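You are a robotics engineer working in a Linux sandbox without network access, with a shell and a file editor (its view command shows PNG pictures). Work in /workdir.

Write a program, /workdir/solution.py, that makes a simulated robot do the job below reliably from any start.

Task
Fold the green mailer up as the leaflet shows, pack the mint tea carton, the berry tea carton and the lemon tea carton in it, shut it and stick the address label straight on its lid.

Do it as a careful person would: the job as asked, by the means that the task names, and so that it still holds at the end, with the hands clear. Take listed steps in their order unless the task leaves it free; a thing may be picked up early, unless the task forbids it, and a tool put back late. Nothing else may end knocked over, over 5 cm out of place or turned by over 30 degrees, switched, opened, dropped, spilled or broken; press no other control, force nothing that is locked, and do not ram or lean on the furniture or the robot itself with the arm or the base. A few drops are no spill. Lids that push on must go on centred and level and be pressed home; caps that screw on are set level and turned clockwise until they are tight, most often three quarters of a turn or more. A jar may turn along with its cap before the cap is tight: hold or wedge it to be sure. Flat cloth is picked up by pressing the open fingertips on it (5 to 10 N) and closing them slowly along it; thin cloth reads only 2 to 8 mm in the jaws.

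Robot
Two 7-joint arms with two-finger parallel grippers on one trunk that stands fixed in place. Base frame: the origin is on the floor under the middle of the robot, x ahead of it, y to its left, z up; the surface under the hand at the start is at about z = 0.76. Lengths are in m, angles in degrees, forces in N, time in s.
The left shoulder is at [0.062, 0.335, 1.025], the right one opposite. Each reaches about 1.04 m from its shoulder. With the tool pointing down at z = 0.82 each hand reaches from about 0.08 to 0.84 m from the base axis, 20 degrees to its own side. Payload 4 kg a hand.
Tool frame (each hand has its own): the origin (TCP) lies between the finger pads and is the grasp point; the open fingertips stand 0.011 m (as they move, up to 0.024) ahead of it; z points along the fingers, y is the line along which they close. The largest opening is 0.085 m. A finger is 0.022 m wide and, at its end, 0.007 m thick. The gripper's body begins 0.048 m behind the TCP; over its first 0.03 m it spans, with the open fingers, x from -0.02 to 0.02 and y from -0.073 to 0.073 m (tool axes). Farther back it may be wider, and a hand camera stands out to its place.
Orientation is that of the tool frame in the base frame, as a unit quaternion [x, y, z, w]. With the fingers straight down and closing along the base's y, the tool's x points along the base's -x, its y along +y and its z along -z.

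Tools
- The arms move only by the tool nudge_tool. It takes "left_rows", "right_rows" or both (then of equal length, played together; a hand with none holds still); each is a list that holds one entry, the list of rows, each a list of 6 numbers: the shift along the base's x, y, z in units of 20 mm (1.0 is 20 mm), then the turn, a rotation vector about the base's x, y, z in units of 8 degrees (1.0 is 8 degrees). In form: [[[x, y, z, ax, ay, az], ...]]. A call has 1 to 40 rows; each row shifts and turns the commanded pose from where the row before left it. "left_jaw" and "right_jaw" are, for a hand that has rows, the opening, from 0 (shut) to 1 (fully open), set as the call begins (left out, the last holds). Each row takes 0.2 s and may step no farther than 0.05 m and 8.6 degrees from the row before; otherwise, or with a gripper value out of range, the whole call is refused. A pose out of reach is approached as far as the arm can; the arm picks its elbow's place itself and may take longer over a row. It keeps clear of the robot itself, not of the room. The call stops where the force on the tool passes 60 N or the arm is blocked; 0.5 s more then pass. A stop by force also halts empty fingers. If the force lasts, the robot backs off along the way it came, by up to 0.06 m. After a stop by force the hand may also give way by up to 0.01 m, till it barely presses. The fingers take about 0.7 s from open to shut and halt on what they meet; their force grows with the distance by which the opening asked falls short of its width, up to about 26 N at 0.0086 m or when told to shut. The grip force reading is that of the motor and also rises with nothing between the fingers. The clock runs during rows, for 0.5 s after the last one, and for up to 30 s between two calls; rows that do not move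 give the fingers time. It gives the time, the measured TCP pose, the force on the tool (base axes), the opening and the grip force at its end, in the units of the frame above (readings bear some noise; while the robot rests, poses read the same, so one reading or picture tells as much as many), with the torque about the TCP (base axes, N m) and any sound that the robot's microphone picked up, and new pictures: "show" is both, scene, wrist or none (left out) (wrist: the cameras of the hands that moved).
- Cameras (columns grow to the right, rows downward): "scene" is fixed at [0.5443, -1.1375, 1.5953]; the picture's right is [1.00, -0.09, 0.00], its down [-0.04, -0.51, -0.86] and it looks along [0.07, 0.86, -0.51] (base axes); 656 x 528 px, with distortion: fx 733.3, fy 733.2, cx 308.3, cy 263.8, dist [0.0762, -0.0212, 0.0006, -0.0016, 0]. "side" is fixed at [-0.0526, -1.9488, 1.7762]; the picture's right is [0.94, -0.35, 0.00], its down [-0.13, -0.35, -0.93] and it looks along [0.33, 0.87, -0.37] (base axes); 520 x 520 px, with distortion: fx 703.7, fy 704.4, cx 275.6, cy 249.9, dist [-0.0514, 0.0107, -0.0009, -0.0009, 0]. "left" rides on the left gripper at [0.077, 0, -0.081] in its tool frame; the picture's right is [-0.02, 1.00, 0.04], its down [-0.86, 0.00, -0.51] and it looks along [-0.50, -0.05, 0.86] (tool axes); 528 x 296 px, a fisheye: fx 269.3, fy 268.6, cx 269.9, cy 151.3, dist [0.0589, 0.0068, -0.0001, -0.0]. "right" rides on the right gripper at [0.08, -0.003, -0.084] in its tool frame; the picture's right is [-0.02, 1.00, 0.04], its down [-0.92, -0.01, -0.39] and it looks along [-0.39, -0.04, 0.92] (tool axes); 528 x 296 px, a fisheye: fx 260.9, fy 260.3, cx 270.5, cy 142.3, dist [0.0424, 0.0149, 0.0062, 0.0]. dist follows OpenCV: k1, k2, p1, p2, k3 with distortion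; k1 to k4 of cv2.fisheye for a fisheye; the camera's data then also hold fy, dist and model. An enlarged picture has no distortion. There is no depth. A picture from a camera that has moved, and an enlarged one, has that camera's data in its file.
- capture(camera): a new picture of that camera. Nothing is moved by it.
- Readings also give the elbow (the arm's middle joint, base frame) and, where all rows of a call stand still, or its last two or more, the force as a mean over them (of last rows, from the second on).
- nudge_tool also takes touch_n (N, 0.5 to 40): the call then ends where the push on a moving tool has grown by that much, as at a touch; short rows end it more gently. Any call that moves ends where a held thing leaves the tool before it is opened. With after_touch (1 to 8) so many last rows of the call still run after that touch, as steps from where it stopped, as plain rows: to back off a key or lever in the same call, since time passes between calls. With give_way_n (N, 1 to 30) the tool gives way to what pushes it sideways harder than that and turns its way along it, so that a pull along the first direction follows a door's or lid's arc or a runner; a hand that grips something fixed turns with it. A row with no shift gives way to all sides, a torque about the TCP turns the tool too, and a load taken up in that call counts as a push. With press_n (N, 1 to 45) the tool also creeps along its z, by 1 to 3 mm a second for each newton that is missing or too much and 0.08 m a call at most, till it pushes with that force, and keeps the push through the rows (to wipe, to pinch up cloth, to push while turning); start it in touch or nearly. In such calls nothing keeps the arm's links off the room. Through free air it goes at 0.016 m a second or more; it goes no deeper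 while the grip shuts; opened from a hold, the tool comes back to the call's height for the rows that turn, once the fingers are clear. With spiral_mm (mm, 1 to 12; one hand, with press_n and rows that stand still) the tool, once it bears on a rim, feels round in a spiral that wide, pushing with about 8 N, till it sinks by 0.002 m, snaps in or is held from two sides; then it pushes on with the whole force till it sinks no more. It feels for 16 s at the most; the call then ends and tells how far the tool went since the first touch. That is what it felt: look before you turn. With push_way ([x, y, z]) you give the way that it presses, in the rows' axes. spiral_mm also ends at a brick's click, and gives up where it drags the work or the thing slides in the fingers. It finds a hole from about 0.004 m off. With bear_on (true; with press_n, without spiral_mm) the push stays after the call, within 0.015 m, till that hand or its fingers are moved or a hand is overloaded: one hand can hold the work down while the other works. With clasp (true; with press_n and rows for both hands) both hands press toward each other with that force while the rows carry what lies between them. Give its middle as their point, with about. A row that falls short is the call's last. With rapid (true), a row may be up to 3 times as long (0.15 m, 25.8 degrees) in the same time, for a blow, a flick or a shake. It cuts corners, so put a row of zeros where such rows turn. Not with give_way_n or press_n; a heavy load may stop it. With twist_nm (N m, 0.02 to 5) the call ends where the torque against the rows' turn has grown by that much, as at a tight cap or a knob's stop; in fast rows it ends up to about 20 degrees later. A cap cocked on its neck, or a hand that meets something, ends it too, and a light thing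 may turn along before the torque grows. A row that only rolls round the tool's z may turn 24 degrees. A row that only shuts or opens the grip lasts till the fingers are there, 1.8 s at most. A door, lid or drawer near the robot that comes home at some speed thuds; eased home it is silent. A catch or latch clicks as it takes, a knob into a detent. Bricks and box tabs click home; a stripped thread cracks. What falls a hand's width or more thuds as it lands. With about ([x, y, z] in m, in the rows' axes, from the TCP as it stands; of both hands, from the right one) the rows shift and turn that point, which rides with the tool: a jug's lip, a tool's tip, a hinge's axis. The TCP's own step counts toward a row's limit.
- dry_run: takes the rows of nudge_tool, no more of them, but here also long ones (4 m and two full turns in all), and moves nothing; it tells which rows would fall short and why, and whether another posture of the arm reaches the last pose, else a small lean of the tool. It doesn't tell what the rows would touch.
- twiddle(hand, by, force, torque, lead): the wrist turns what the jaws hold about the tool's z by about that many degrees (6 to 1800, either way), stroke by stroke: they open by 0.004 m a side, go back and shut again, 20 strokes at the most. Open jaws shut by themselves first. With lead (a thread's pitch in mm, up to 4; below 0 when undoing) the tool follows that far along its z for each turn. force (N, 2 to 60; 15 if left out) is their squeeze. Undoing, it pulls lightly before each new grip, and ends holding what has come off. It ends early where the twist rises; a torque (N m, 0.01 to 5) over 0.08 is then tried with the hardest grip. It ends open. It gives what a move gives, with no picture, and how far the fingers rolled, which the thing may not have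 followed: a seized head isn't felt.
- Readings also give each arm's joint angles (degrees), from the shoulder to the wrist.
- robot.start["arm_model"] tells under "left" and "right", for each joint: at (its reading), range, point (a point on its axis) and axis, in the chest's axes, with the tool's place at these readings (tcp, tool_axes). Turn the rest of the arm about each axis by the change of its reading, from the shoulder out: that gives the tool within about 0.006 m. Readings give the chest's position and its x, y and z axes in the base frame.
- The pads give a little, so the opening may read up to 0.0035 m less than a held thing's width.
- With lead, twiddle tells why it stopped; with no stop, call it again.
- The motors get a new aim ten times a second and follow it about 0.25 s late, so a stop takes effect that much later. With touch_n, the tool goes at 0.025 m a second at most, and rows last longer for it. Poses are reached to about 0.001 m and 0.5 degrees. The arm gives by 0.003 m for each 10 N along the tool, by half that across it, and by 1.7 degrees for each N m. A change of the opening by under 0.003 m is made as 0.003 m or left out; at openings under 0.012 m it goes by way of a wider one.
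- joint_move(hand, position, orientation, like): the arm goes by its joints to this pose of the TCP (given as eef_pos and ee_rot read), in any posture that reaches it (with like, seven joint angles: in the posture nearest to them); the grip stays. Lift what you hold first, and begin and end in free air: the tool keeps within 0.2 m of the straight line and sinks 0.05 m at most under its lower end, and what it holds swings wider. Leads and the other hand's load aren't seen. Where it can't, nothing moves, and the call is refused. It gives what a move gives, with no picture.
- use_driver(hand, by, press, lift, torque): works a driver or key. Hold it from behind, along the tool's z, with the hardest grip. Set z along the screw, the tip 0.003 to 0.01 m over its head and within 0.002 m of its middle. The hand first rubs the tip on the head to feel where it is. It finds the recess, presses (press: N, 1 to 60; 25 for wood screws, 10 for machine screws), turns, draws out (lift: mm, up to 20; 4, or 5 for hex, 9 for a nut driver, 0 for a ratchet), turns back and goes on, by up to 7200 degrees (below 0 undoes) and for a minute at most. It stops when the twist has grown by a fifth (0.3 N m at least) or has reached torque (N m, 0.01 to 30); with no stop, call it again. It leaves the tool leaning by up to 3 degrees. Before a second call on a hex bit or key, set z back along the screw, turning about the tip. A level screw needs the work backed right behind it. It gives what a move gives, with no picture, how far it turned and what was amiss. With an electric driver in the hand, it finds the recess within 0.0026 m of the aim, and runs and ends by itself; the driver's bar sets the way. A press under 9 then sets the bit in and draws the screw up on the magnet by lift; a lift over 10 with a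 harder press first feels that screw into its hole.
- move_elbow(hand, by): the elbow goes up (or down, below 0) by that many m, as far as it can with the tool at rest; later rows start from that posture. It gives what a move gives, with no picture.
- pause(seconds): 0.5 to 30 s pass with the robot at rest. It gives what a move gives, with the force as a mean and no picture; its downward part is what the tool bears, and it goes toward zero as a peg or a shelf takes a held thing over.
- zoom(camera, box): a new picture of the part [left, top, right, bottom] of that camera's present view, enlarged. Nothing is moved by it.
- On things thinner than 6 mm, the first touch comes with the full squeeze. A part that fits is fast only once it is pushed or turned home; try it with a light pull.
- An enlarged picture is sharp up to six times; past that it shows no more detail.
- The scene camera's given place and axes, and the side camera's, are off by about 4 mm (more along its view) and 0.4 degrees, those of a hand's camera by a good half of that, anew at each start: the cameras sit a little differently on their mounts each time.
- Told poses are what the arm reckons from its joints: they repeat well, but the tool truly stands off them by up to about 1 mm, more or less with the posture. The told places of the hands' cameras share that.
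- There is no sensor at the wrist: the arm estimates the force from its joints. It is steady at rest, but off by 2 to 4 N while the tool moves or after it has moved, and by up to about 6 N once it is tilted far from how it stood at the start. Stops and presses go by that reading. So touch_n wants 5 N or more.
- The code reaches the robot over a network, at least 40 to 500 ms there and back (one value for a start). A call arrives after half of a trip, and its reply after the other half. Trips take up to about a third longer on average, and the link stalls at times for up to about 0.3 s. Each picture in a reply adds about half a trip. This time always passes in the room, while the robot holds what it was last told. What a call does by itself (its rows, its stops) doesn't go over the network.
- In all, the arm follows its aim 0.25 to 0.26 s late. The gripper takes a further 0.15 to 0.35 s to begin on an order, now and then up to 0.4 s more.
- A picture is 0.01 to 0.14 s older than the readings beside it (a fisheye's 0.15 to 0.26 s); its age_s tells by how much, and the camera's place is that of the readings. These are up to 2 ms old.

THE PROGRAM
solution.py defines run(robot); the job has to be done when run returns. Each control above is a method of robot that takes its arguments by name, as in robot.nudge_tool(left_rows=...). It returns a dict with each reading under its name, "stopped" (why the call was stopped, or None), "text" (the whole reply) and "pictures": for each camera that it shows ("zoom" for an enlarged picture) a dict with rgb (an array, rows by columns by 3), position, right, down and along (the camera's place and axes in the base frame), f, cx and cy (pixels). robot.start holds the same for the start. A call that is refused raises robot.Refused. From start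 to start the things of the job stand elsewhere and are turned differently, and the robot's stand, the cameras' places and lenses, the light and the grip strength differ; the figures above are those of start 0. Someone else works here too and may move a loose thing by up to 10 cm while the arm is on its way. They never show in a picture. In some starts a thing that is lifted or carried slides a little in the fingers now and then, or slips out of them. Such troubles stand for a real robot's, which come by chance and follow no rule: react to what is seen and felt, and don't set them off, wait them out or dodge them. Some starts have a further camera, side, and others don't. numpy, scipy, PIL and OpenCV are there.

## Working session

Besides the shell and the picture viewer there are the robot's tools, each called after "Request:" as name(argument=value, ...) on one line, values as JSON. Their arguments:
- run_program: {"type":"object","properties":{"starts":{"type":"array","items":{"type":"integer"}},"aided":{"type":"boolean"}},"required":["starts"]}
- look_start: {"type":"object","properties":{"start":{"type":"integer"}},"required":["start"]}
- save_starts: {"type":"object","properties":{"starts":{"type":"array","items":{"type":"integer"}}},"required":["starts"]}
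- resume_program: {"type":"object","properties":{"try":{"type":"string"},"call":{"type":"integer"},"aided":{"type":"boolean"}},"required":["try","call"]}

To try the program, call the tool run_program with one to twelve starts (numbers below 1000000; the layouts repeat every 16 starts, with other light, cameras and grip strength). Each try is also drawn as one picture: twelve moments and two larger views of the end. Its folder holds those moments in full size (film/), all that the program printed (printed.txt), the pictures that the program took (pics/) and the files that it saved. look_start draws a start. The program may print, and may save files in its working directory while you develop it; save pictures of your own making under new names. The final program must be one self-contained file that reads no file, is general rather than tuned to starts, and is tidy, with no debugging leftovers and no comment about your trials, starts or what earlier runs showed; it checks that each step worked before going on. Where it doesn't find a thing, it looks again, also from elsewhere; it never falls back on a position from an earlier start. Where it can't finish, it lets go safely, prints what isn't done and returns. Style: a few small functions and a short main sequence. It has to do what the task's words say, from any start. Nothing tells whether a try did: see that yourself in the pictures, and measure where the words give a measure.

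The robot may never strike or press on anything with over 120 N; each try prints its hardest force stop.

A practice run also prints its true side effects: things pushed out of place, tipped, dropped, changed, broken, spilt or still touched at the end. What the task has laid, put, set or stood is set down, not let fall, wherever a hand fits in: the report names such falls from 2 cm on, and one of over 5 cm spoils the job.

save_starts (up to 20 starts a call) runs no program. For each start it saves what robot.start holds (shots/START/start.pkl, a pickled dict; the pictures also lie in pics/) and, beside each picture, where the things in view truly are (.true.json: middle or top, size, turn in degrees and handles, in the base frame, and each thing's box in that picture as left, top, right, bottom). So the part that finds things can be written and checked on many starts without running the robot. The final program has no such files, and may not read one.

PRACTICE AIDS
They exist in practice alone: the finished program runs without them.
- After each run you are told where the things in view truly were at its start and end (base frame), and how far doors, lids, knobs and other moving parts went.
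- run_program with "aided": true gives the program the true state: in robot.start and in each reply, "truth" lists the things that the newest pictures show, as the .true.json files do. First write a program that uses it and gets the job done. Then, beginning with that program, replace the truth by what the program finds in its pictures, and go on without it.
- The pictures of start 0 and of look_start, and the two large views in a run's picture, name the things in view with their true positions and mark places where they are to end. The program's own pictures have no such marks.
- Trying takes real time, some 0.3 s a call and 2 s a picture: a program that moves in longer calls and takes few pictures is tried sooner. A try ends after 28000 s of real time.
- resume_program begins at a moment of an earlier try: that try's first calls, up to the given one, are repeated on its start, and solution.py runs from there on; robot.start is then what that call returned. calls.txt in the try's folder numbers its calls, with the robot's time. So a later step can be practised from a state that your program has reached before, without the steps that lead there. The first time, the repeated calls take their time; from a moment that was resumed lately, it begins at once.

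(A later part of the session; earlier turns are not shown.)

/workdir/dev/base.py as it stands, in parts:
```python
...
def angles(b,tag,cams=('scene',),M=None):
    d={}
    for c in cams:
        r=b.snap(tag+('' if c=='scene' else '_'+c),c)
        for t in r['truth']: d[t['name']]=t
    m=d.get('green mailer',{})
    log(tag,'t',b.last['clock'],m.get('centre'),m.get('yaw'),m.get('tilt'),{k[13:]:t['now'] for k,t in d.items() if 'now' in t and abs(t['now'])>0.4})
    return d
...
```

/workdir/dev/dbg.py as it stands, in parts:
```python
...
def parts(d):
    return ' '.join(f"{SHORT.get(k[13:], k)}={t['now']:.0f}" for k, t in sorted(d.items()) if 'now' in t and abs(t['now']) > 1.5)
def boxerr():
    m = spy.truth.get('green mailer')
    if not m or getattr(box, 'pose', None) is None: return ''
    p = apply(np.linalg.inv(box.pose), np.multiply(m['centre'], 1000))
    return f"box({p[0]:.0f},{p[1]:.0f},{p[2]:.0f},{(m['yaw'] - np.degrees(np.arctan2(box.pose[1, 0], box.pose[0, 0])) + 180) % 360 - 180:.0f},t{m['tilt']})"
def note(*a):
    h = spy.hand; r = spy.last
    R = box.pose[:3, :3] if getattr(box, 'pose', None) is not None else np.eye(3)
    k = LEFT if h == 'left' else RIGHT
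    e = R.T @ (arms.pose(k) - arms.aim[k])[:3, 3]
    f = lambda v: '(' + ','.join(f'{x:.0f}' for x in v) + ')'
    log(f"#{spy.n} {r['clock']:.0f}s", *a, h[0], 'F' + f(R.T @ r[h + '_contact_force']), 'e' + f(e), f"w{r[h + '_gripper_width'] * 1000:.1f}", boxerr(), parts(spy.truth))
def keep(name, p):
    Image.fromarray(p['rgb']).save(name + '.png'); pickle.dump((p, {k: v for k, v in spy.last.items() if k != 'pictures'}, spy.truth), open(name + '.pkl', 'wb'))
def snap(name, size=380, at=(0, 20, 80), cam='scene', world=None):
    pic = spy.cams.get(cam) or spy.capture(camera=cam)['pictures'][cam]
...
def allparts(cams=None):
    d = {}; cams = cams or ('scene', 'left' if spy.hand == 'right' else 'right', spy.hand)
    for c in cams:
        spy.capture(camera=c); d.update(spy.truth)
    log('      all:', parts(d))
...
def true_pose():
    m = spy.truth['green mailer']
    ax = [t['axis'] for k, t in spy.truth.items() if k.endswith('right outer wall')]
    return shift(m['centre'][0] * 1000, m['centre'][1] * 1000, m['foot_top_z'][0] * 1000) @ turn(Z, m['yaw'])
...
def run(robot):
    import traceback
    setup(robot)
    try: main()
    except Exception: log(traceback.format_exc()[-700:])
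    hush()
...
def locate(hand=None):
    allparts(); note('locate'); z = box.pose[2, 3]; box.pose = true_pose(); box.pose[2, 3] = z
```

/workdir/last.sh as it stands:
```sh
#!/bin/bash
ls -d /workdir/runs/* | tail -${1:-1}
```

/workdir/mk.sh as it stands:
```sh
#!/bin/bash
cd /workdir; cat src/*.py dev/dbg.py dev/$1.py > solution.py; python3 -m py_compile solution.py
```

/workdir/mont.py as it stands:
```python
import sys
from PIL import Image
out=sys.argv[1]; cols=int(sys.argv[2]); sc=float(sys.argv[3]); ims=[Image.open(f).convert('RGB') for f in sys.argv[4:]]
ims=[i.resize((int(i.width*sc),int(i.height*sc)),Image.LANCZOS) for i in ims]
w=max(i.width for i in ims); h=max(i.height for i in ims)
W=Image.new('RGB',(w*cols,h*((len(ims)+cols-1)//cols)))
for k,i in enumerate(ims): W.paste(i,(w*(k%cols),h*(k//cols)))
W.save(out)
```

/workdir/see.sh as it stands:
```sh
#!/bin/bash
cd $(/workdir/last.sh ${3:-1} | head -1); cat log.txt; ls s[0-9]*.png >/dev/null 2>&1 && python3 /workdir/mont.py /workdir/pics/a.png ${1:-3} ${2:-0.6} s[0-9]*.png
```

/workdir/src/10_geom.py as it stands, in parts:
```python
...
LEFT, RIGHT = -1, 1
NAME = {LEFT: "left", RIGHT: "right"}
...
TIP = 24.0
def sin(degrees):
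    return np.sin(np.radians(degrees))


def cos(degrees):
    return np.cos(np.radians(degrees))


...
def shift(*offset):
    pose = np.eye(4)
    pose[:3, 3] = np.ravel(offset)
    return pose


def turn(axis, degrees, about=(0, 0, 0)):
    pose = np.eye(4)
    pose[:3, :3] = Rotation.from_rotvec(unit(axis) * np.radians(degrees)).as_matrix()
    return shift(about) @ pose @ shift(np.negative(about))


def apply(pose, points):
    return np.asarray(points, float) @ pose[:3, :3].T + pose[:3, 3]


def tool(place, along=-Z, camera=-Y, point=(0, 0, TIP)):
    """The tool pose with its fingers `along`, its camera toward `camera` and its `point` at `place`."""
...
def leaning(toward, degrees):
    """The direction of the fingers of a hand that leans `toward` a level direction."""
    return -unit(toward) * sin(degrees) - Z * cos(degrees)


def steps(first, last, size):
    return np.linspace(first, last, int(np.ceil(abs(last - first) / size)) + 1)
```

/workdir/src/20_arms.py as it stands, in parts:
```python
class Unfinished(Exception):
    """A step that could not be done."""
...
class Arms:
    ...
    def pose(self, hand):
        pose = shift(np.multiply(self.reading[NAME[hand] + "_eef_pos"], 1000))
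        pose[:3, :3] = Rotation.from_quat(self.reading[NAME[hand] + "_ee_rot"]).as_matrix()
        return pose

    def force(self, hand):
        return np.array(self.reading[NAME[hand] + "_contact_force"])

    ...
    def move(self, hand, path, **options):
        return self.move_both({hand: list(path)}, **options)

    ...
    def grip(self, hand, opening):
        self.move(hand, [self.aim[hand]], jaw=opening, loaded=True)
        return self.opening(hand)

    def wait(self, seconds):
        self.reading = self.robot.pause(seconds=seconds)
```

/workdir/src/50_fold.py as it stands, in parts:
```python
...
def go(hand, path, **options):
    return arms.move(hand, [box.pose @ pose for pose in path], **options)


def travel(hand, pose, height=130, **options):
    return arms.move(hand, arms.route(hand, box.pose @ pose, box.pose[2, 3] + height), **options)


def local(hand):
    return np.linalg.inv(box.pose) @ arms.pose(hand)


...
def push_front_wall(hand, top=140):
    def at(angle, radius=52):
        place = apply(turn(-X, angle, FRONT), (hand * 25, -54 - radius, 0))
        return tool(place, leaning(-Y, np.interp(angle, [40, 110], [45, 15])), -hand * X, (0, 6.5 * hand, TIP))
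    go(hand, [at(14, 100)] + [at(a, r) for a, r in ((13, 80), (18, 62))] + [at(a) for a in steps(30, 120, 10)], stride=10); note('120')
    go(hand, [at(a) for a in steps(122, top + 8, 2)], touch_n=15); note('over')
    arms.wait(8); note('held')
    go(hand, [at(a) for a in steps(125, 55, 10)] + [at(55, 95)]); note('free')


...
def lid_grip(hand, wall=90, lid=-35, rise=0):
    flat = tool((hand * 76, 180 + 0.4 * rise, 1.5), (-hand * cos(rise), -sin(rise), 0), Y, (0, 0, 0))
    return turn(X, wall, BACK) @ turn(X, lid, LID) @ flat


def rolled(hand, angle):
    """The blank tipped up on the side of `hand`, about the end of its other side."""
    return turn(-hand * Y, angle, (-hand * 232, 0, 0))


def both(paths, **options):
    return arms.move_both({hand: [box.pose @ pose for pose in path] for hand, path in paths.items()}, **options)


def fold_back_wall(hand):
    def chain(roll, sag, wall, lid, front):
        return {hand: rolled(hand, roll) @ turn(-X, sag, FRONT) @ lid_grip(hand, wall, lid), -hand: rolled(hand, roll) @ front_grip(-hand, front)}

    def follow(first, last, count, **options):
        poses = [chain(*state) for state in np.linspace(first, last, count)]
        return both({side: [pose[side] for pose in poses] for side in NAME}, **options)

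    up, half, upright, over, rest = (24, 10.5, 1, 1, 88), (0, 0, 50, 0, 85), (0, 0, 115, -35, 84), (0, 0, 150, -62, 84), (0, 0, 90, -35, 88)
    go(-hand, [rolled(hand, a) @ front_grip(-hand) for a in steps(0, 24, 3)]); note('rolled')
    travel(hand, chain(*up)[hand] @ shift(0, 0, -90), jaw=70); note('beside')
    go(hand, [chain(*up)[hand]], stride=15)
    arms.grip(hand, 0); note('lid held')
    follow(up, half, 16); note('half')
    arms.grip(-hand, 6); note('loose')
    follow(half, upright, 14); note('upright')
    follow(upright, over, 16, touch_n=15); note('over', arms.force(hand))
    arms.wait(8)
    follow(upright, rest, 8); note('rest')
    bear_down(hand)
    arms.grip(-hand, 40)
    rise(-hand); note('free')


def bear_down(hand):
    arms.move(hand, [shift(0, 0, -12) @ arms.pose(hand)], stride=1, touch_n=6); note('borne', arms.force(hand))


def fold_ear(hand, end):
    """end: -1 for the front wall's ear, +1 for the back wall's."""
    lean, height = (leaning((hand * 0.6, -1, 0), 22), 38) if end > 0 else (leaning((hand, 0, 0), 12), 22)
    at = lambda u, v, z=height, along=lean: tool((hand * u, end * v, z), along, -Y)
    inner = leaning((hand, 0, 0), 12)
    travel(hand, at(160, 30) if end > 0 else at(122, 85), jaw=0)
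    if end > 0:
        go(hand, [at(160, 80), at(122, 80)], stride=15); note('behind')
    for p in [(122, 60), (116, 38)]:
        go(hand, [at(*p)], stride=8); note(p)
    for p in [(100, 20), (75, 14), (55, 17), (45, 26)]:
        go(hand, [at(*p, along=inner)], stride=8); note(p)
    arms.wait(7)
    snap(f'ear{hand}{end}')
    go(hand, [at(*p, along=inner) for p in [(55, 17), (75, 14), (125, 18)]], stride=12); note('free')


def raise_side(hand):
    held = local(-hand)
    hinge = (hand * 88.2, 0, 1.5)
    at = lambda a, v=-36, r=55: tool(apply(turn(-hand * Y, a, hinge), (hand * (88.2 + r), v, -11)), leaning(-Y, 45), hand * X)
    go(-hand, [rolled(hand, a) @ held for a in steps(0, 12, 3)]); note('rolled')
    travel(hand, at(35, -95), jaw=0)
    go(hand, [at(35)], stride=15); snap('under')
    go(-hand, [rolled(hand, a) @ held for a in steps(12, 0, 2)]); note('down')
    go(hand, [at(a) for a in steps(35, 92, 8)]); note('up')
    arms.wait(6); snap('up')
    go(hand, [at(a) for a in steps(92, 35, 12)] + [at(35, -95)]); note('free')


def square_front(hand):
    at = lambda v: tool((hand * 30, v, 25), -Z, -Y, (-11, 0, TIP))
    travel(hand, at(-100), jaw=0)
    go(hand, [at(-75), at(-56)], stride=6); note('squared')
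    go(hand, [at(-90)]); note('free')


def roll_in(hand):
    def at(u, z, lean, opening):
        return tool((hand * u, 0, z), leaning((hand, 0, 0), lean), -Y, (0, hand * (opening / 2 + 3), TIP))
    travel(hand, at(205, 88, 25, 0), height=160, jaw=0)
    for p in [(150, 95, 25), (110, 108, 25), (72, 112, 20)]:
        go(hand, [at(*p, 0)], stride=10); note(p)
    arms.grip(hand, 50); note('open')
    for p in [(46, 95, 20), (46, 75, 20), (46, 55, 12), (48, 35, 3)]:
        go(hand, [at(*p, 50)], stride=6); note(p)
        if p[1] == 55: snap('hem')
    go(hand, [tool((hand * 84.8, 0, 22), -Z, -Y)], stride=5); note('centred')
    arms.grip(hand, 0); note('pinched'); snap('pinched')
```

View /workdir/pics/a.png

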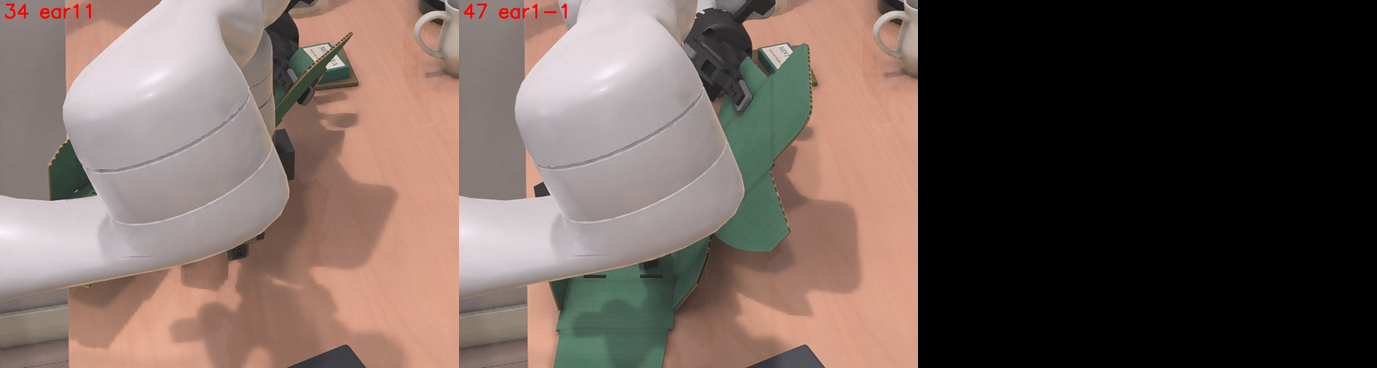

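```bash
cd /workdir
python3 - <<'E'
s=open('src/50_fold.py').read()
s=s.replace("tool((hand * 76, 180 + 0.4 * rise, 1.5)","tool((hand * (91 - 0.2 * rise), 180 + rise, 1.5)")
s=s.replace("    arms.grip(-hand, 6); note('loose')\n","")
s=s.replace("stride=1, touch_n=6); note('borne', arms.force(hand))","stride=1, touch_n=6); note('touch', arms.force(hand))\n    arms.move(hand, [shift(0, 0, -3) @ arms.pose(hand)]); note('borne', arms.force(hand))")
s=s.replace("""    follow(upright, rest, 8); note('rest')
""","""    follow(upright, rest, 8); note('rest')
    box.pose[0, 3] = 550
    both({side: [pose] for side, pose in chain(*rest).items()}, stride=8)
""")
s=s.replace("leaning(-Y, 45), hand * X)","leaning(-Y, 40), hand * X)")
s=s.replace("    snap(f'ear{hand}{end}')\n","    note('held')\n")
open('src/50_fold.py','w').write(s)
s=open('dev/dbg.py').read()
s=s.replace("boxerr(), parts(spy.truth))\n","boxerr(), parts(spy.truth))\n    if np.linalg.norm(r[h + '_contact_force'][:2]) > LIMIT: raise Unfinished('force')\nLIMIT = 11\n")
s=s.replace("traceback.format_exc()[-700:]","traceback.format_exc()[-300:]")
open('dev/dbg.py','w').write(s)
E
./mk.sh x1
```

```text
(no output)
```

Request:
resume_program(try="014_start4", call=18, aided=true)

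```text
start 4: the program ran to its end; ended at 132 s after 30 calls; force stops 0; side effects: parcel lid is still touched; parcel left dust is still touched; parcel right back ear is still touched; parcel right dust is still touched; picture: runs/018_start4/film.png
truly, at the start (base frame, m): green mailer middle [0.508, -0.015, 0.769], turned -87.0 degrees; mint tea carton middle [0.686, 0.309, 0.784], turned -83.0 degrees; green mailer inside top [0.512, -0.014, 0.77], turned -87.0 degrees; berry tea carton middle [0.533, 0.317, 0.784], turned 121.0 degrees; lemon tea carton middle [0.619, 0.327, 0.784], turned 86.0 degrees; address label middle [0.482, -0.356, 0.843], turned -75.0 degrees; green mailer right front ear middle [0.427, -0.127, 0.769], turned to -0.0 degrees (shut 90.0, open 0.0); green mailer right outer wall middle [0.514, -0.137, 0.769], turned to -0.0 degrees (shut 90.0, open 0.0); green mailer right wall top middle [0.516, -0.174, 0.769], turned to 0.0 degrees (shut 90.0, open 0.0); green mailer left inner wall middle [0.499, 0.182, 0.769], turned to 0.0 degrees (shut 90.0, open 0.0); green mailer front wall middle [0.421, -0.019, 0.769], turned to 0.0 degrees (shut 90.0, open 0.0); green mailer right inner wall middle [0.517, -0.211, 0.769], turned to 0.0 degrees (shut 90.0, open 0.0); green mailer left wall top middle [0.501, 0.145, 0.769], turned to 0.0 degrees (shut 90.0, open 0.0); tea carton board middle [0.606, 0.322, 0.771], turned 88.0 degrees; green mailer right back ear middle [0.6, -0.119, 0.769], turned to 0.0 degrees (shut 90.0, open 0.0); green mailer left outer wall middle [0.503, 0.108, 0.769], turned to -0.0 degrees (shut 90.0, open 0.0)
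truly, at the end (base frame, m): green mailer middle [0.527, 0.018, 0.769], turned -101.0 degrees; mint tea carton middle [0.686, 0.309, 0.784], turned -83.0 degrees; green mailer inside top [0.531, 0.018, 0.771], turned -101.0 degrees; berry tea carton middle [0.533, 0.317, 0.784], turned 121.0 degrees; lemon tea carton middle [0.619, 0.327, 0.784], turned 86.0 degrees; address label middle [0.482, -0.356, 0.843], turned -75.0 degrees; green mailer left lid wing middle [0.635, 0.101, 0.881], turned to 11.7 degrees (shut 90.0, open 0.0); green mailer right back ear middle [0.57, -0.1, 0.801], turned to -16.5 degrees (shut 90.0, open 0.0); green mailer right lid wing middle [0.603, -0.1, 0.876], turned to -11.3 degrees (shut 90.0, open 0.0); green mailer left back ear middle [0.608, 0.113, 0.801], turned to -7.8 degrees (shut 90.0, open 0.0); green mailer lid middle [0.619, 0.001, 0.879], turned to -29.8 degrees (shut 90.0, open 0.0); green mailer right outer wall middle [0.503, -0.102, 0.77], turned to -0.0 degrees (shut 90.0, open 0.0); green mailer right wall top middle [0.496, -0.138, 0.77], turned to 1.0 degrees (shut 90.0, open 0.0); green mailer right inner wall middle [0.489, -0.174, 0.771], turned to 1.1 degrees (shut 90.0, open 0.0); green mailer tuck flap middle [0.668, -0.009, 0.945], turned to 0.0 degrees (shut 90.0, open 0.0); green mailer back wall middle [0.584, 0.007, 0.803], turned to 83.0 degrees (shut 90.0, open 0.0)
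truly, parts that move: green mailer right front ear turns from 90 (shut) to 0 (open) degrees: -0 at the start, -0.4 to -0 on the way, -0.2 at the end; green mailer right outer wall turns from 90 (shut) to 0 (open) degrees: -0 at the start, -0 to 2.5 on the way, -0 at the end; green mailer right wall top turns from 90 (shut) to 0 (open) degrees: 0 at the start, 0 to 4.5 on the way, 1 at the end; green mailer left inner wall turns from 90 (shut) to 0 (open) degrees: 0 at the start, 0 to 0 on the way, 0 at the end; green mailer front wall turns from 90 (shut) to 0 (open) degrees: 0 at the start, 0 to 98.8 on the way, 84 at the end; green mailer right inner wall turns from 90 (shut) to 0 (open) degrees: 0 at the start, 0 to 3.8 on the way, 1.1 at the end; green mailer left wall top turns from 90 (shut) to 0 (open) degrees: 0 at the start, 0 to 0 on the way, 0 at the end; green mailer right back ear turns from 90 (shut) to 0 (open) degrees: 0 at the start, -16.5 to 0 on the way, -16.5 at the end
```

```bash
cd /workdir && ./see.sh 3 0.7
```

```text
      all: F=84
#5 68s locate l F(0,-1,-1) e(-0,1,0) w0.0 box(-3,-4,2,0,t0) F=84
#8 77s front held r F(-2,0,-0) e(0,-0,0) w2.9 box(-0,-1,2,0,t0) F=88
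#9 80s rolled r F(-4,1,-0) e(-0,0,0) w2.9 box(17,-1,87,0,t26) F=78 Ri=4 Ro=2 Rt=4
#10 84s beside l F(1,-3,-3) e(-0,-1,-1) w70.5 box(18,0,87,0,t26) F=78 Ro=2 Rt=4
#12 88s lid held l F(1,-2,-2) e(0,-1,-0) w2.9 box(18,-1,87,0,t26) F=78 lid=2 Ro=2 Rt=4
#13 92s half r F(2,-6,2) e(0,-4,0) w3.2 box(-0,-7,14,1,t13) B=16 F=99 lid=21 Ro=2
#14 96s upright r F(3,-7,0) e(1,1,1) w2.9 box(1,-0,2,0,t0) B=115 F=84 lid=-34
#15 100s over [ 6.9  5.1 10.3] r F(3,-7,2) e(1,0,0) w3.2 box(0,0,2,0,t0) B=142 F=84 Lbe=-8 lid=-50
#17 111s rest r F(3,-3,3) e(-0,2,0) w3.2 box(0,3,2,-1,t0) B=96 F=87 Lbe=-8 lid=-43 Rbe=-8
#19 116s touch [-3.7  2.1 -2.4] l F(-2,-4,-2) e(0,0,0) w2.9 box(1,-1,2,-1,t0) B=90 F=88 Lbe=-8 lid=-35 Rbe=-8
#20 117s borne [-3.3  2.7  1.7] l F(-3,-3,2) e(0,0,3) w2.9 box(1,-1,2,-1,t0) B=90 F=88 Lbe=-8 lid=-36 Rbe=-8
#22 120s free r F(-1,-1,-1) e(-0,1,-0) w40.0 box(2,-1,2,-1,t0) B=90 F=84 Lbe=-8 lid=-36
      all: B=90 F=84 Lbe=-8 lid=-36
#25 120s locate r F(-1,-1,-1) e(-0,1,-0) w40.0 box(2,-1,2,-1,t0) B=90 F=84 Lbe=-8 lid=-36
#27 128s behind r F(9,-0,-0) e(8,2,-1) w0.0 box(-5,-2,2,1,t0) B=86 Lbe=-8 lid=-32 Rbe=-11 Rw=-10
#28 129s (122, 60) r F(10,2,-2) e(2,1,-1) w0.0 box(-17,-11,2,-5,t0) B=85 Lbe=-8 Lw=5 lid=-32 Rbe=-13 Rw=-10
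#29 131s (116, 38) r F(11,-1,-4) e(-1,-2,-1) w0.0 box(-32,-21,2,-13,t0) B=83 Lbe=-8 Lw=12 lid=-30 Rbe=-16 Rw=-11
ride=8); note(p)
                                  ~~~~^^^
  File "solution.py", line 354, in note
    if np.linalg.norm(r[h + '_contact_force'][:2]) > LIMIT: raise Unfinished('force')
                                                            ^^^^^^^^^^^^^^^^^^^^^^^^^
<run_path>.Unfinished: force
```

```bash
cd /workdir
cat > src/30_model.py <<'E'


FRONT, BACK, LID, TUCK = (np.array([0, v, 1.5]) for v in (-54, 54, 122, 226.7))


def mirrored(half):
    return half + [(-u, v) for u, v in half[::-1]]


def blank():
    """The mailer's panels as they lie flat: name -> (parent, point on the crease, its axis, outline)."""
    panels = {
        "base": (None, None, None, mirrored([(88.2, -54), (88.2, 54)])),
        "front": ("base", FRONT, -X, mirrored([(0, -111.5), (7, -114.5), (10, -121.5), (86.3, -121.5), (86.3, -54)])),
        "back": ("base", BACK, X, mirrored([(86.3, 54), (86.3, 122)])),
        "lid": ("back", LID, X, mirrored([(78, 122), (78, 226.7)])),
        "tuck": ("lid", TUCK, X, mirrored([(72.7, 226.7), (72.7, 268), (69.8, 279), (61.7, 287), (50.7, 290)])),
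    }
    sides = {
        "front ear": ("front", 84.8, [(84.8, -57), (135, -57), (135, -104.5), (110, -118), (84.8, -120)]),
        "back ear": ("back", 84.8, [(84.8, 57), (135, 57), (135, 104.5), (110, 118), (84.8, 120)]),
        "outer": ("base", 88.2, [(88.2, -55.5), (156.3, -55.5), (156.3, 55.5), (88.2, 55.5)]),
        "top": ("outer", 156.3, [(156.3, -52), (163, -52), (163, 52), (156.3, 52)]),
        "inner": ("top", 163, [(163, -51.5), (229, -48.3), (229, 48.3), (163, 51.5)]),
        "wing": ("lid", 76.6, [(76.6, 125), (95, 130), (108, 137), (120, 148), (136, 169), (136, 199.5), (76.6, 221)]),
    }
    for side in NAME:
        for name, (parent, crease, outline) in sides.items():
            parent = parent if parent in panels else (parent, side)
            panels[name, side] = (parent, (side * crease, 0, 1.5), -side * Y, [(side * u, v) for u, v in outline])
    return panels


PANELS = blank()


def panel_poses(angles):
    poses = {}
    for name, (parent, crease, axis, _) in PANELS.items():
        poses[name] = poses[parent] @ turn(axis, angles.get(name, 0), crease) if parent else np.eye(4)
    return poses
E
python3 - <<'E'
s=open('/workdir/src/50_fold.py').read()
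s=s[s.index("\n\ndef go("):]
open('/workdir/src/50_fold.py','w').write(s)
E
cat > dev/clear.py <<'E'
import glob
for f in ['10_geom','20_arms','30_model']: exec(open(f'/workdir/src/{f}.py').read())
np.set_printoptions(precision=0,suppress=True)
def prism(poly,x0,x1,d=2.5):
    poly=np.array(poly,float); P=[]
    for a,b in zip(poly,np.roll(poly,-1,0)):
        for t in np.linspace(0,1,int(np.linalg.norm(b-a)/d)+2):
            for x in steps(x0,x1,d*2): P.append([x,*(a+(b-a)*t)])
    lo,hi=poly.min(0),poly.max(0)
    for y in steps(lo[0],hi[0],d*1.5):
        for z in steps(lo[1],hi[1],d*1.5):
            if cv2.pointPolygonTest(poly.astype(np.float32),(y,z),False)>0: P+=[[x0,y,z],[x1,y,z]]
    return np.array(P)
def bx(x0,x1,y,z0,z1): return prism([(-y,z0),(y,z0),(y,z1),(-y,z1)],x0,x1,3)
def cyl(r,z0,z1): return np.array([[r*cos(a),r*sin(a),z] for a in range(0,360,6) for z in steps(z0,z1,4)])
_c={}
def gripper(w):
    if w in _c: return _c[w]
    h=w/2; dz=np.interp(w,[0,30,51,70,85],[0,-0.5,-3,-8,-13]); k=np.interp(w,[0,50,85],[62,69,73])
    f={'pad':prism([(h,-13+dz),(h+6.5,-13+dz),(h+6.5,24+dz),(h,24+dz)],-11,11),
       'finger':prism([(h+6.5,-15+dz),(h+13,-15+dz),(h+13,17+dz),(h+6.5,17+dz)],-7,7),
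       'knuckle':prism([(h+4,-13+dz),(h+13,-13+dz),(h+28,-21+dz),(h+33,-24+dz),(k,-65+dz),(k-7,-80+dz),(37,-103),(10,-103),(10,-55)],-14,14),
       'link':prism([(h+2,-20+dz),(h+16,-20+dz),(24,-80),(6,-80)],-19.5,19.5)}
    g={n:np.vstack([p,p*[1,-1,1]]) for n,p in f.items()}
    g.update(palm=bx(-20,20,30,-103,-48),body=np.vstack([cyl(37.5,-150,-103),cyl(46,-330,-150)]),camera=bx(64,98,17,-116,-82),smallbox=bx(-60,-37,20,-130,-92),vision=bx(30,77,48,-170,-135))
    _c[w]=g; return g
def polydist(P,poly):
    a=np.array(poly,float); b=np.roll(a,-1,0); d=b-a
    t=np.clip(((P[:,None]-a)*d).sum(-1)/((d*d).sum(-1)+1e-9),0,1); D=np.linalg.norm(P[:,None]-a-t[...,None]*d,axis=-1).min(1)
    cr=((a[:,1]>P[:,None,1])!=(b[:,1]>P[:,None,1]))&(P[:,None,0]<a[:,0]+d[:,0]*(P[:,None,1]-a[:,1])/(d[:,1]+1e-12))
    return np.where(cr.sum(1)%2,-D,D)
def nm(n): return n if isinstance(n,str) else 'LxR'[n[1]+1]+' '+n[0]
def clear(pose,angles,w=0,limit=8,boxpose=np.eye(4),other=None,feeder=None):
    out={}
    def rec(k,d,part):
        if d<min(limit,out.get(k,(99,))[0]): out[k]=(d,part)
    for part,pts in gripper(w).items():
        W=apply(pose,pts); rec('table',W[:,2].min(),part)
        if feeder: rec('feeder',np.maximum(feeder-W[:,0],W[:,2]-76).min(),part)
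        for n,T in panel_poses(angles).items():
            Q=apply(np.linalg.inv(boxpose@T),W); h=np.abs(Q[:,2]-1.5)-1.5; m=h<limit
            if not m.any(): continue
            d=polydist(Q[m,:2],PANELS[n][3]); hh=h[m]
            rec(nm(n),np.where(hh<0.3,d,np.hypot(np.maximum(d,0),hh)).min(),part)
        if other:
            from scipy.spatial import cKDTree
            for op,q in gripper(other[1]).items(): rec('OTHER',cKDTree(apply(other[0],q)).query(W,distance_upper_bound=40)[0].min()-15,part+'/'+op)
    return ', '.join(f'{k}:{d:.0f}({p})' for k,(d,p) in out.items())
E
cat > /tmp/t.py <<'E'
exec(open('/workdir/dev/clear.py').read())
for lid in (-35,-50):
  A={'front':84,'back':90,'lid':lid,('back ear',1):-9}
  for cam,cn in ((-Y,'camfront'),):
    for tw,t,z,v in (((.6,-1,0),22,38,80),((.6,-1,0),22,38,88),((1,-.5,0),35,40,86),((1,-.3,0),40,40,84),((1,-.3,0),45,40,84),((1,-1,0),35,42,88)):
        print(lid,cn,tw,t,z,v,[clear(tool((u,v,z),leaning(tw,t),cam),A,limit=12,feeder=240) for u in (152,125)])
E
python3 /tmp/t.py
```

```text
-35 camfront (0.6, -1, 0) 22 38 80 ['R back ear:9(finger), R wing:-3(knuckle)', 'R back ear:0(pad), R wing:-22(knuckle)']
-35 camfront (0.6, -1, 0) 22 38 88 ['R wing:-12(knuckle)', 'R back ear:7(pad), R wing:-26(knuckle)']
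-35 camfront (1, -0.5, 0) 35 40 86 ['feeder:-2(knuckle)', 'R back ear:7(pad), R wing:-13(knuckle)']
-35 camfront (1, -0.3, 0) 40 40 84 ['feeder:-9(knuckle)', 'R back ear:7(pad), feeder:8(knuckle), R wing:-5(knuckle)']
-35 camfront (1, -0.3, 0) 45 40 84 ['feeder:-16(knuckle)', 'R back ear:6(pad), feeder:3(knuckle), R wing:0(knuckle)']
-35 camfront (1, -1, 0) 35 42 88 ['feeder:4(knuckle), R wing:7(knuckle)', 'R back ear:6(pad), R wing:-15(knuckle)']
-50 camfront (0.6, -1, 0) 22 38 80 ['R back ear:9(finger), R wing:4(knuckle)', 'R back ear:0(pad), R wing:-15(knuckle)']
-50 camfront (0.6, -1, 0) 22 38 88 ['R wing:-2(knuckle)', 'R back ear:7(pad), R wing:-23(knuckle)']
-50 camfront (1, -0.5, 0) 35 40 86 ['feeder:-2(knuckle)', 'R back ear:7(pad), R wing:-7(knuckle)']
-50 camfront (1, -0.3, 0) 40 40 84 ['feeder:-9(knuckle)', 'R back ear:7(pad), feeder:8(knuckle), R wing:-4(knuckle)']
-50 camfront (1, -0.3, 0) 45 40 84 ['feeder:-16(knuckle)', 'R back ear:6(pad), feeder:3(knuckle), R wing:1(knuckle)']
-50 camfront (1, -1, 0) 35 42 88 ['feeder:4(knuckle), R wing:11(knuckle)', 'R back ear:6(pad), R wing:-6(knuckle)']
```

```bash
cd /workdir && python3 - <<'E'
s=open('src/50_fold.py').read()
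i=s.index('def fold_ear'); j=s.index('def raise_side')
s=s[:i]+'''def fold_back_ear(hand):
    at = lambda u, v, z, lean: tool((hand * u, v, z), leaning(hand * X, lean), -hand * X)
    travel(hand, at(160, 30, 30, 25), jaw=0)
    go(hand, [at(160, 86, 30, 25), at(130, 86, 30, 25)], stride=15); note('behind')
    sweep = [(130, 62, 30, 25), (120, 36, 32, 18), (100, 18, 36, 8), (75, 14, 40, 0), (56, 22.7, 40, 0)]
    for p in sweep:
        go(hand, [at(*p)], stride=8); note(p)
    arms.wait(7)
    go(hand, [at(75, 14, 40, 0), at(125, 14, 40, 0)], stride=10); note('free')


def fold_front_ear(hand):
    at = lambda u, v: tool((hand * u, v, 36), -Z, -hand * X)
    travel(hand, at(122, -106), jaw=45)
    for p in [(120, -70), (104, -52), (80, -50), (55, -48)]:
        go(hand, [at(*p)], stride=8); note(p)
    go(hand, [at(55, -44)], jaw=22)
    arms.wait(7); note('pinch')
    go(hand, [at(55, -44)] * 4 + [at(80, -44), at(125, -50)], jaw=45, stride=10); note('free')


'''+s[j:]
s=s.replace("leaning(-Y, 40), hand * X)","leaning(-Y, 40), -hand * X)")
s=s.replace("tool((hand * 30, v, 25), -Z, -Y, (-11, 0, TIP))","tool((hand * 30, v, 30), -Z, -hand * X, (0, 13 * hand, TIP))")
s=s.replace("return tool((hand * u, 0, z), leaning((hand, 0, 0), lean), -Y, (0, hand * (opening / 2 + 3), TIP))","return tool((hand * u, 0, z), leaning(hand * X, lean) + 0.15 * Y, Y, (0, -hand * (opening / 2 + 3), TIP))")
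s=s.replace("tool((hand * 84.8, 0, 22), -Z, -Y)","at(84.8 - 28, 25, 0, 50)")
open('src/50_fold.py','w').write(s)
E
cat > /tmp/t.py <<'E'
exec(open('/workdir/dev/clear.py').read()); exec(open('/workdir/src/50_fold.py').read())
hand=1
A={'front':84,'back':90,'lid':-35,('back ear',1):-9}
at = lambda u, v, z, lean: tool((hand * u, v, z), leaning(hand * X, lean), -hand * X)
O=(lid_grip(-1),3)
for p in [(160, 30, 30, 25),(160, 86, 30, 25),(130,86,30,25),(130, 62, 30, 25), (120, 36, 32, 18), (100, 18, 36, 8), (75, 14, 40, 0), (56, 22.7, 40, 0)]:
    print(p,clear(at(*p),A,limit=12,feeder=240,other=O))
print(at(0,0,0,0)[:3,1])
E
python3 /tmp/t.py
cat > dev/x1.py <<'E'
def main():
    fold_back_ear(RIGHT)
    fold_front_ear(RIGHT); snap('ears')
    raise_side(RIGHT)
    square_front(RIGHT); locate()
    roll_in(RIGHT)
    arms.grip(RIGHT, 40); note('open'); allparts()
E
./mk.sh x1
```

```text
(160, 30, 30, 25) 
(160, 86, 30, 25) 
(130, 86, 30, 25) R back ear:10(finger), R wing:7(palm)
(130, 62, 30, 25) R back ear:-14(pad), R wing:7(palm)
(120, 36, 32, 18) R back ear:8(finger), R wing:-5(knuckle)
(100, 18, 36, 8) R wing:7(knuckle)
(75, 14, 40, 0) 
(56, 22.7, 40, 0) lid:7(knuckle), R wing:10(knuckle)
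[0. 1. 0.]
```

```bash
cd /workdir && python3 - <<'E'
s=open('src/50_fold.py').read()
s=s.replace("tool((hand * u, v, z), leaning(hand * X, lean), -hand * X)","tool((hand * u, v, z), leaning(hand * X, lean) + 0.2 * Y, -hand * X)")
s=s.replace("at(160, 86, 30, 25), at(130, 86, 30, 25)","at(160, 92, 30, 25), at(130, 92, 30, 25)").replace("(56, 22.7, 40, 0)","(56, 24, 40, 0)")
open('src/50_fold.py','w').write(s)
E
./mk.sh x1
```

```text
(no output)
```

Request:
resume_program(try="018_start4", call=43, aided=true)

```text
start 4: the program ran to its end; ended at 189 s after 32 calls; force stops 0; side effects: parcel lid is still touched; parcel left dust is still touched; parcel right front ear is still touched; parcel right side is still touched; picture: runs/019_start4/film.png
truly, at the start (base frame, m): green mailer middle [0.508, -0.015, 0.769], turned -87.0 degrees; mint tea carton middle [0.686, 0.309, 0.784], turned -83.0 degrees; green mailer inside top [0.512, -0.014, 0.77], turned -87.0 degrees; berry tea carton middle [0.533, 0.317, 0.784], turned 121.0 degrees; lemon tea carton middle [0.619, 0.327, 0.784], turned 86.0 degrees; address label middle [0.482, -0.356, 0.843], turned -75.0 degrees; green mailer right front ear middle [0.427, -0.127, 0.769], turned to -0.0 degrees (shut 90.0, open 0.0); green mailer right outer wall middle [0.514, -0.137, 0.769], turned to -0.0 degrees (shut 90.0, open 0.0); green mailer right wall top middle [0.516, -0.174, 0.769], turned to 0.0 degrees (shut 90.0, open 0.0); green mailer left inner wall middle [0.499, 0.182, 0.769], turned to 0.0 degrees (shut 90.0, open 0.0); green mailer front wall middle [0.421, -0.019, 0.769], turned to 0.0 degrees (shut 90.0, open 0.0); green mailer right inner wall middle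 [0.517, -0.211, 0.769], turned to 0.0 degrees (shut 90.0, open 0.0); green mailer left wall top middle [0.501, 0.145, 0.769], turned to 0.0 degrees (shut 90.0, open 0.0); tea carton board middle [0.606, 0.322, 0.771], turned 88.0 degrees; green mailer right back ear middle [0.6, -0.119, 0.769], turned to 0.0 degrees (shut 90.0, open 0.0); green mailer left outer wall middle [0.503, 0.108, 0.769], turned to -0.0 degrees (shut 90.0, open 0.0)
truly, at the end (base frame, m): green mailer middle [0.541, 0.024, 0.822], turned -92.0 degrees; green mailer inside top [0.545, 0.024, 0.82], turned -92.0 degrees; berry tea carton middle [0.533, 0.317, 0.784], turned 121.0 degrees; lemon tea carton middle [0.619, 0.327, 0.784], turned 86.0 degrees; address label middle [0.482, -0.356, 0.843], turned -75.0 degrees; green mailer left lid wing middle [0.65, 0.12, 0.879], turned to 6.6 degrees (shut 90.0, open 0.0); green mailer right wall top middle [0.539, -0.136, 0.817], turned to 1.0 degrees (shut 90.0, open 0.0); green mailer right outer wall middle [0.539, -0.099, 0.818], turned to 3.6 degrees (shut 90.0, open 0.0); green mailer right front ear middle [0.503, -0.087, 0.891], turned to 3.1 degrees (shut 90.0, open 0.0); green mailer right inner wall middle [0.541, -0.173, 0.818], turned to 1.1 degrees (shut 90.0, open 0.0); green mailer left back ear middle [0.603, 0.131, 0.807], turned to -0.7 degrees (shut 90.0, open 0.0); green mailer lid middle [0.649, 0.018, 0.873], turned to 20.3 degrees (shut 90.0, open 0.0); green mailer right back ear middle [0.581, -0.064, 0.816], turned to 85.2 degrees (shut 90.0, open 0.0); green mailer tuck flap middle [0.687, 0.013, 0.947], turned to -0.0 degrees (shut 90.0, open 0.0); green mailer left outer wall middle [0.545, 0.146, 0.828], turned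 to 0.6 degrees (shut 90.0, open 0.0); green mailer back wall middle [0.601, 0.023, 0.804], turned to 92.5 degrees (shut 90.0, open 0.0)
truly, parts that move: green mailer right front ear turns from 90 (shut) to 0 (open) degrees: -0 at the start, -0.4 to 9.9 on the way, 3.1 at the end; green mailer right outer wall turns from 90 (shut) to 0 (open) degrees: -0 at the start, -2 to 3.6 on the way, 3.6 at the end; green mailer right wall top turns from 90 (shut) to 0 (open) degrees: 0 at the start, 0 to 4.5 on the way, 1 at the end; green mailer left inner wall turns from 90 (shut) to 0 (open) degrees: 0 at the start, 0 to 0 on the way, 0 at the end; green mailer front wall turns from 90 (shut) to 0 (open) degrees: 0 at the start, 0 to 132.7 on the way, 83.8 at the end; green mailer right inner wall turns from 90 (shut) to 0 (open) degrees: 0 at the start, 0 to 3.8 on the way, 1.1 at the end; green mailer left wall top turns from 90 (shut) to 0 (open) degrees: 0 at the start, 0 to 0 on the way, 0 at the end; green mailer right back ear turns from 90 (shut) to 0 (open) degrees: 0 at the start, -0.8 to 144.6 on the way, 85.2 at the end
```

```bash
cd /workdir && tail -8 runs/018_start4/calls.txt; ./see.sh 3 0.7
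```

```text
41 120.1 s capture
42 120.6 s capture
43 121.2 s capture
44 125.6 s nudge_tool
45 127.9 s nudge_tool
46 129.4 s nudge_tool
47 131.0 s nudge_tool
48 131.4 s zoom
#2 128s behind r F(-2,1,-1) e(0,0,-1) w0.0 box(0,0,2,0,t0) B=80 lid=-25
#3 130s (130, 62, 30, 25) r F(-2,2,-1) e(1,0,0) w0.0 box(-1,-2,2,-2,t0) lid=-25 Rbe=14
#4 132s (120, 36, 32, 18) r F(-1,2,-2) e(-1,-0,-1) w0.0 box(-2,-3,2,-2,t0) Lw=2 lid=-24 Rbe=47
#5 134s (100, 18, 36, 8) r F(-0,1,-0) e(0,0,0) w0.0 box(-2,-4,3,-2,t1) B=79 Lw=2 lid=-24 Rbe=83
#6 136s (75, 14, 40, 0) r F(-2,0,-1) e(0,-0,0) w0.0 box(-1,-3,2,-1,t0) B=79 F=84 lid=-23 Rbe=119
#7 138s (56, 24, 40, 0) r F(1,-0,-0) e(1,0,-0) w0.0 box(-1,-2,2,-1,t0) B=79 F=84 lid=-23 Rbe=145
#9 148s free r F(-2,1,-1) e(-0,1,0) w0.0 box(-1,-2,2,-1,t0) lid=-23 Rbe=85
#11 153s (120, -70) r F(-1,-2,1) e(1,-0,0) w44.9 box(-1,-1,4,-1,t2) F=110 lid=-23 Rbe=85 Rfe=10 Ro=-2
#12 154s (104, -52) r F(-1,-1,2) e(-1,0,0) w45.2 box(-1,1,2,0,t0) F=128 lid=-25 Rbe=85 Rfe=2
#13 156s (80, -50) r F(-1,-2,-0) e(0,-0,0) w44.9 box(0,2,2,0,t0) B=81 F=132 lid=-25 Rbe=85
#14 158s (55, -48) r F(-2,-0,-0) e(-0,-1,1) w44.9 box(0,2,2,0,t0) B=81 F=133 lid=-25 Rbe=85
#16 167s pinch r F(-0,-1,-1) e(0,0,-0) w21.6 box(0,2,2,0,t0) B=81 F=129 lid=-25 Rbe=85
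#17 170s free r F(-2,-1,0) e(1,-0,-0) w45.2 box(1,5,2,1,t0) B=82 lid=-26 Rbe=85
      all: B=82 lid=-26 Rbe=85
#23 176s rolled l F(-1,-0,-5) e(1,-2,-4) w4.0 box(-6,20,22,8,t13) B=75 Lw=-11 lid=-32 Rbe=85 Rfe=7
      all: B=78 F=84 Lw=-2 lid=-27 Rbe=85
#30 186s down l F(-6,3,-1) e(-5,4,0) w3.2 box(-3,-4,31,1,t27) B=92 lid=-9 Rbe=85 Rfe=2 Ro=2
#31 188s up r F(22,-16,2) e(11,-4,-0) w0.0 box(-35,-4,55,-6,t50) B=92 Lw=6 lid=20 Rbe=85 Rfe=3 Ro=4
                                                ~~~~^^^^^^
  File "solution.py", line 395, in note
    if np.linalg.norm(r[h + '_contact_force'][:2]) > LIMIT: raise Unfinished('force')
                                                            ^^^^^^^^^^^^^^^^^^^^^^^^^
<run_path>.Unfinished: force
```

```bash
cd /workdir
python3 - <<'E'
s=open('src/50_fold.py').read()
i=s.index('def fold_front_ear'); j=s.index('def square_front')
s=s[:i]+'''def fold_front_ear(hand):
    at = lambda u, v, z=11: tool((hand * u, v, z), leaning(-Y, 15), Y)
    travel(hand, at(128, -92), jaw=0)
    for p in [(128, -62), (122, -35), (105, -16), (75, -12), (57, -16), (50, -26)]:
        go(hand, [at(*p)], stride=8); note(p)
    arms.wait(7)
    go(hand, [at(57, -16), at(75, -12), at(125, -12)], stride=10); note('free')


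def raise_side(hand):
    held = local(-hand)
    at = lambda u, z, lean=45: tool((hand * u, 15, z), leaning(hand * X, lean) + 0.2 * Y, Y)
    travel(hand, at(260, 62), jaw=0)
    go(-hand, [rolled(hand, a) @ held for a in steps(0, 13, 3)]); note('rolled')
    go(hand, [at(205, 62)], stride=15); note('under')
    both({hand: [at(205 - 30 * t, 62 + 35 * t) for t in steps(0, 1, 0.1)], -hand: [rolled(hand, 13 - 13 * t) @ held for t in steps(0, 1, 0.1)]}); note('down')
    go(hand, [at(140, 100, 35), at(100, 100, 30)], stride=10); note('up')
    arms.wait(6)
    go(hand, [at(140, 100, 35), at(200, 100, 35)], stride=10); note('free')


'''+s[j:]
s=s.replace("(56, 24, 40, 0)]","(54, 29, 40, 0)]")
s=s.replace("""    go(hand, [at(-75), at(-56)], stride=6); note('squared')
""","""    go(-hand, [shift(0, 0, 1) @ lid_grip(-hand)])
    go(hand, [at(-75), at(-56)], stride=6); note('squared')
    bear_down(-hand)
""").replace("tool((hand * 30, v, 30)","tool((hand * 10, v, 8)").replace("-Z, -hand * X, (0, 13 * hand, TIP))","-Z, Y, (11, 0, TIP))")
open('src/50_fold.py','w').write(s)
E
cat > dev/x1.py <<'E'
def main():
    box.pose = arms.pose(LEFT) @ np.linalg.inv(lid_grip(LEFT)); z = true_pose()[2, 3]
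    box.pose = shift(*box.pose[:2, 3], z) @ turn(Z, np.degrees(np.arctan2(box.pose[1, 0], box.pose[0, 0])))
    square_front(RIGHT)
    fold_front_ear(RIGHT)
    fold_back_ear(RIGHT)
    raise_side(RIGHT)
    square_front(RIGHT); locate()
    roll_in(RIGHT)
    arms.grip(RIGHT, 40); note('open'); allparts()
E
./mk.sh x1
```

```text
(no output)
```

Request:
resume_program(try="018_start4", call=43, aided=true)

```text
start 4: the program ran to its end; ended at 147 s after 12 calls; force stops 0; side effects: parcel right front ear is still touched; parcel lid is still touched; parcel left dust is still touched; parcel front is still touched; picture: runs/020_start4/film.png
truly, at the start (base frame, m): green mailer middle [0.508, -0.015, 0.769], turned -87.0 degrees; mint tea carton middle [0.686, 0.309, 0.784], turned -83.0 degrees; green mailer inside top [0.512, -0.014, 0.77], turned -87.0 degrees; berry tea carton middle [0.533, 0.317, 0.784], turned 121.0 degrees; lemon tea carton middle [0.619, 0.327, 0.784], turned 86.0 degrees; address label middle [0.482, -0.356, 0.843], turned -75.0 degrees; green mailer right front ear middle [0.427, -0.127, 0.769], turned to -0.0 degrees (shut 90.0, open 0.0); green mailer right outer wall middle [0.514, -0.137, 0.769], turned to -0.0 degrees (shut 90.0, open 0.0); green mailer right wall top middle [0.516, -0.174, 0.769], turned to 0.0 degrees (shut 90.0, open 0.0); green mailer left inner wall middle [0.499, 0.182, 0.769], turned to 0.0 degrees (shut 90.0, open 0.0); green mailer front wall middle [0.421, -0.019, 0.769], turned to 0.0 degrees (shut 90.0, open 0.0); green mailer right inner wall middle [0.517, -0.211, 0.769], turned to 0.0 degrees (shut 90.0, open 0.0); green mailer left wall top middle [0.501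, 0.145, 0.769], turned to 0.0 degrees (shut 90.0, open 0.0); tea carton board middle [0.606, 0.322, 0.771], turned 88.0 degrees; green mailer right back ear middle [0.6, -0.119, 0.769], turned to 0.0 degrees (shut 90.0, open 0.0); green mailer left outer wall middle [0.503, 0.108, 0.769], turned to -0.0 degrees (shut 90.0, open 0.0)
truly, at the end (base frame, m): green mailer middle [0.609, 0.011, 0.778], turned -89.0 degrees; mint tea carton middle [0.686, 0.309, 0.784], turned -83.0 degrees; green mailer inside top [0.613, 0.011, 0.779], turned -89.0 degrees; berry tea carton middle [0.533, 0.317, 0.784], turned 121.0 degrees; lemon tea carton middle [0.619, 0.327, 0.784], turned 86.0 degrees; address label middle [0.482, -0.356, 0.843], turned -75.0 degrees; green mailer left lid wing middle [0.642, 0.105, 0.879], turned to 0.3 degrees (shut 90.0, open 0.0); green mailer right front ear middle [0.571, -0.095, 0.801], turned to 40.4 degrees (shut 90.0, open 0.0); green mailer right outer wall middle [0.611, -0.111, 0.769], turned to 5.2 degrees (shut 90.0, open 0.0); green mailer left back ear middle [0.638, 0.118, 0.811], turned to -0.8 degrees (shut 90.0, open 0.0); green mailer right wall top middle [0.611, -0.148, 0.769], turned to 1.1 degrees (shut 90.0, open 0.0); green mailer lid middle [0.644, 0.003, 0.869], turned to -78.6 degrees (shut 90.0, open 0.0); green mailer right back ear middle [0.644, -0.099, 0.792], turned to -6.9 degrees (shut 90.0, open 0.0); green mailer front wall middle [0.554, 0.007, 0.811], turned to 88.2 degrees (shut 90.0, open 0.0); green mailer left outer wall middle [0.607, 0.133, 0.79], turned to 0.1 degrees (shut 90.0, open 0.0); green mailer left front ear middle [0.552, 0.115, 0.821], turned to -0.4 degrees (shut 90.0, open 0.0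)
truly, parts that move: green mailer right front ear turns from 90 (shut) to 0 (open) degrees: -0 at the start, -0.2 to 40.4 on the way, 40.4 at the end; green mailer right outer wall turns from 90 (shut) to 0 (open) degrees: -0 at the start, -0.4 to 5.2 on the way, 5.2 at the end; green mailer right wall top turns from 90 (shut) to 0 (open) degrees: 0 at the start, 0 to 1.1 on the way, 1.1 at the end; green mailer left inner wall turns from 90 (shut) to 0 (open) degrees: 0 at the start, 0 to 0 on the way, 0 at the end; green mailer front wall turns from 90 (shut) to 0 (open) degrees: 0 at the start, 0 to 95.6 on the way, 88.2 at the end; green mailer right inner wall turns from 90 (shut) to 0 (open) degrees: 0 at the start, 0 to 1.2 on the way, 1.1 at the end; green mailer left wall top turns from 90 (shut) to 0 (open) degrees: 0 at the start, 0 to 0 on the way, 0 at the end; green mailer right back ear turns from 90 (shut) to 0 (open) degrees: 0 at the start, -6.9 to 0 on the way, -6.9 at the end
```

```bash
cd /workdir && ./see.sh 3 0.7
```

```text
#3 131s squared r F(-1,-5,2) e(1,-2,-0) w0.0 box(1,-3,2,0,t0) B=86 F=94 lid=-31
#4 133s touch [-1.  -0.2 -1.7] l F(0,-1,-2) e(0,0,0) w2.9 box(1,-3,2,0,t0) B=86 F=94 lid=-32
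#5 134s borne [ 0.7 -0.5  1.6] l F(1,1,2) e(0,-0,3) w2.9 box(1,-3,2,0,t0) B=87 F=94 lid=-32
#6 136s free r F(-0,-0,-2) e(1,-0,-0) w0.0 box(1,-3,2,0,t0) B=87 F=84 lid=-32
#8 141s (128, -62) r F(-2,-1,-1) e(0,-0,0) w0.0 box(1,-3,2,0,t0) F=84 lid=-32 Rfe=11
#9 142s (122, -35) r F(1,-6,2) e(2,-0,0) w0.0 box(0,9,2,1,t0) F=96 lid=-40 Rfe=29
#10 144s (105, -16) r F(6,-5,1) e(2,0,-1) w0.0 box(-5,34,4,0,t1) F=95 lid=-61 Rfe=32
#11 146s (75, -12) r F(10,-5,1) e(5,0,-1) w0.0 box(-19,50,11,-3,t6) F=88 lid=-78 Rbe=-7 Rfe=40 Ro=5
ride=8); note(p)
                                  ~~~~^^^
  File "solution.py", line 395, in note
    if np.linalg.norm(r[h + '_contact_force'][:2]) > LIMIT: raise Unfinished('force')
                                                            ^^^^^^^^^^^^^^^^^^^^^^^^^
<run_path>.Unfinished: force
```

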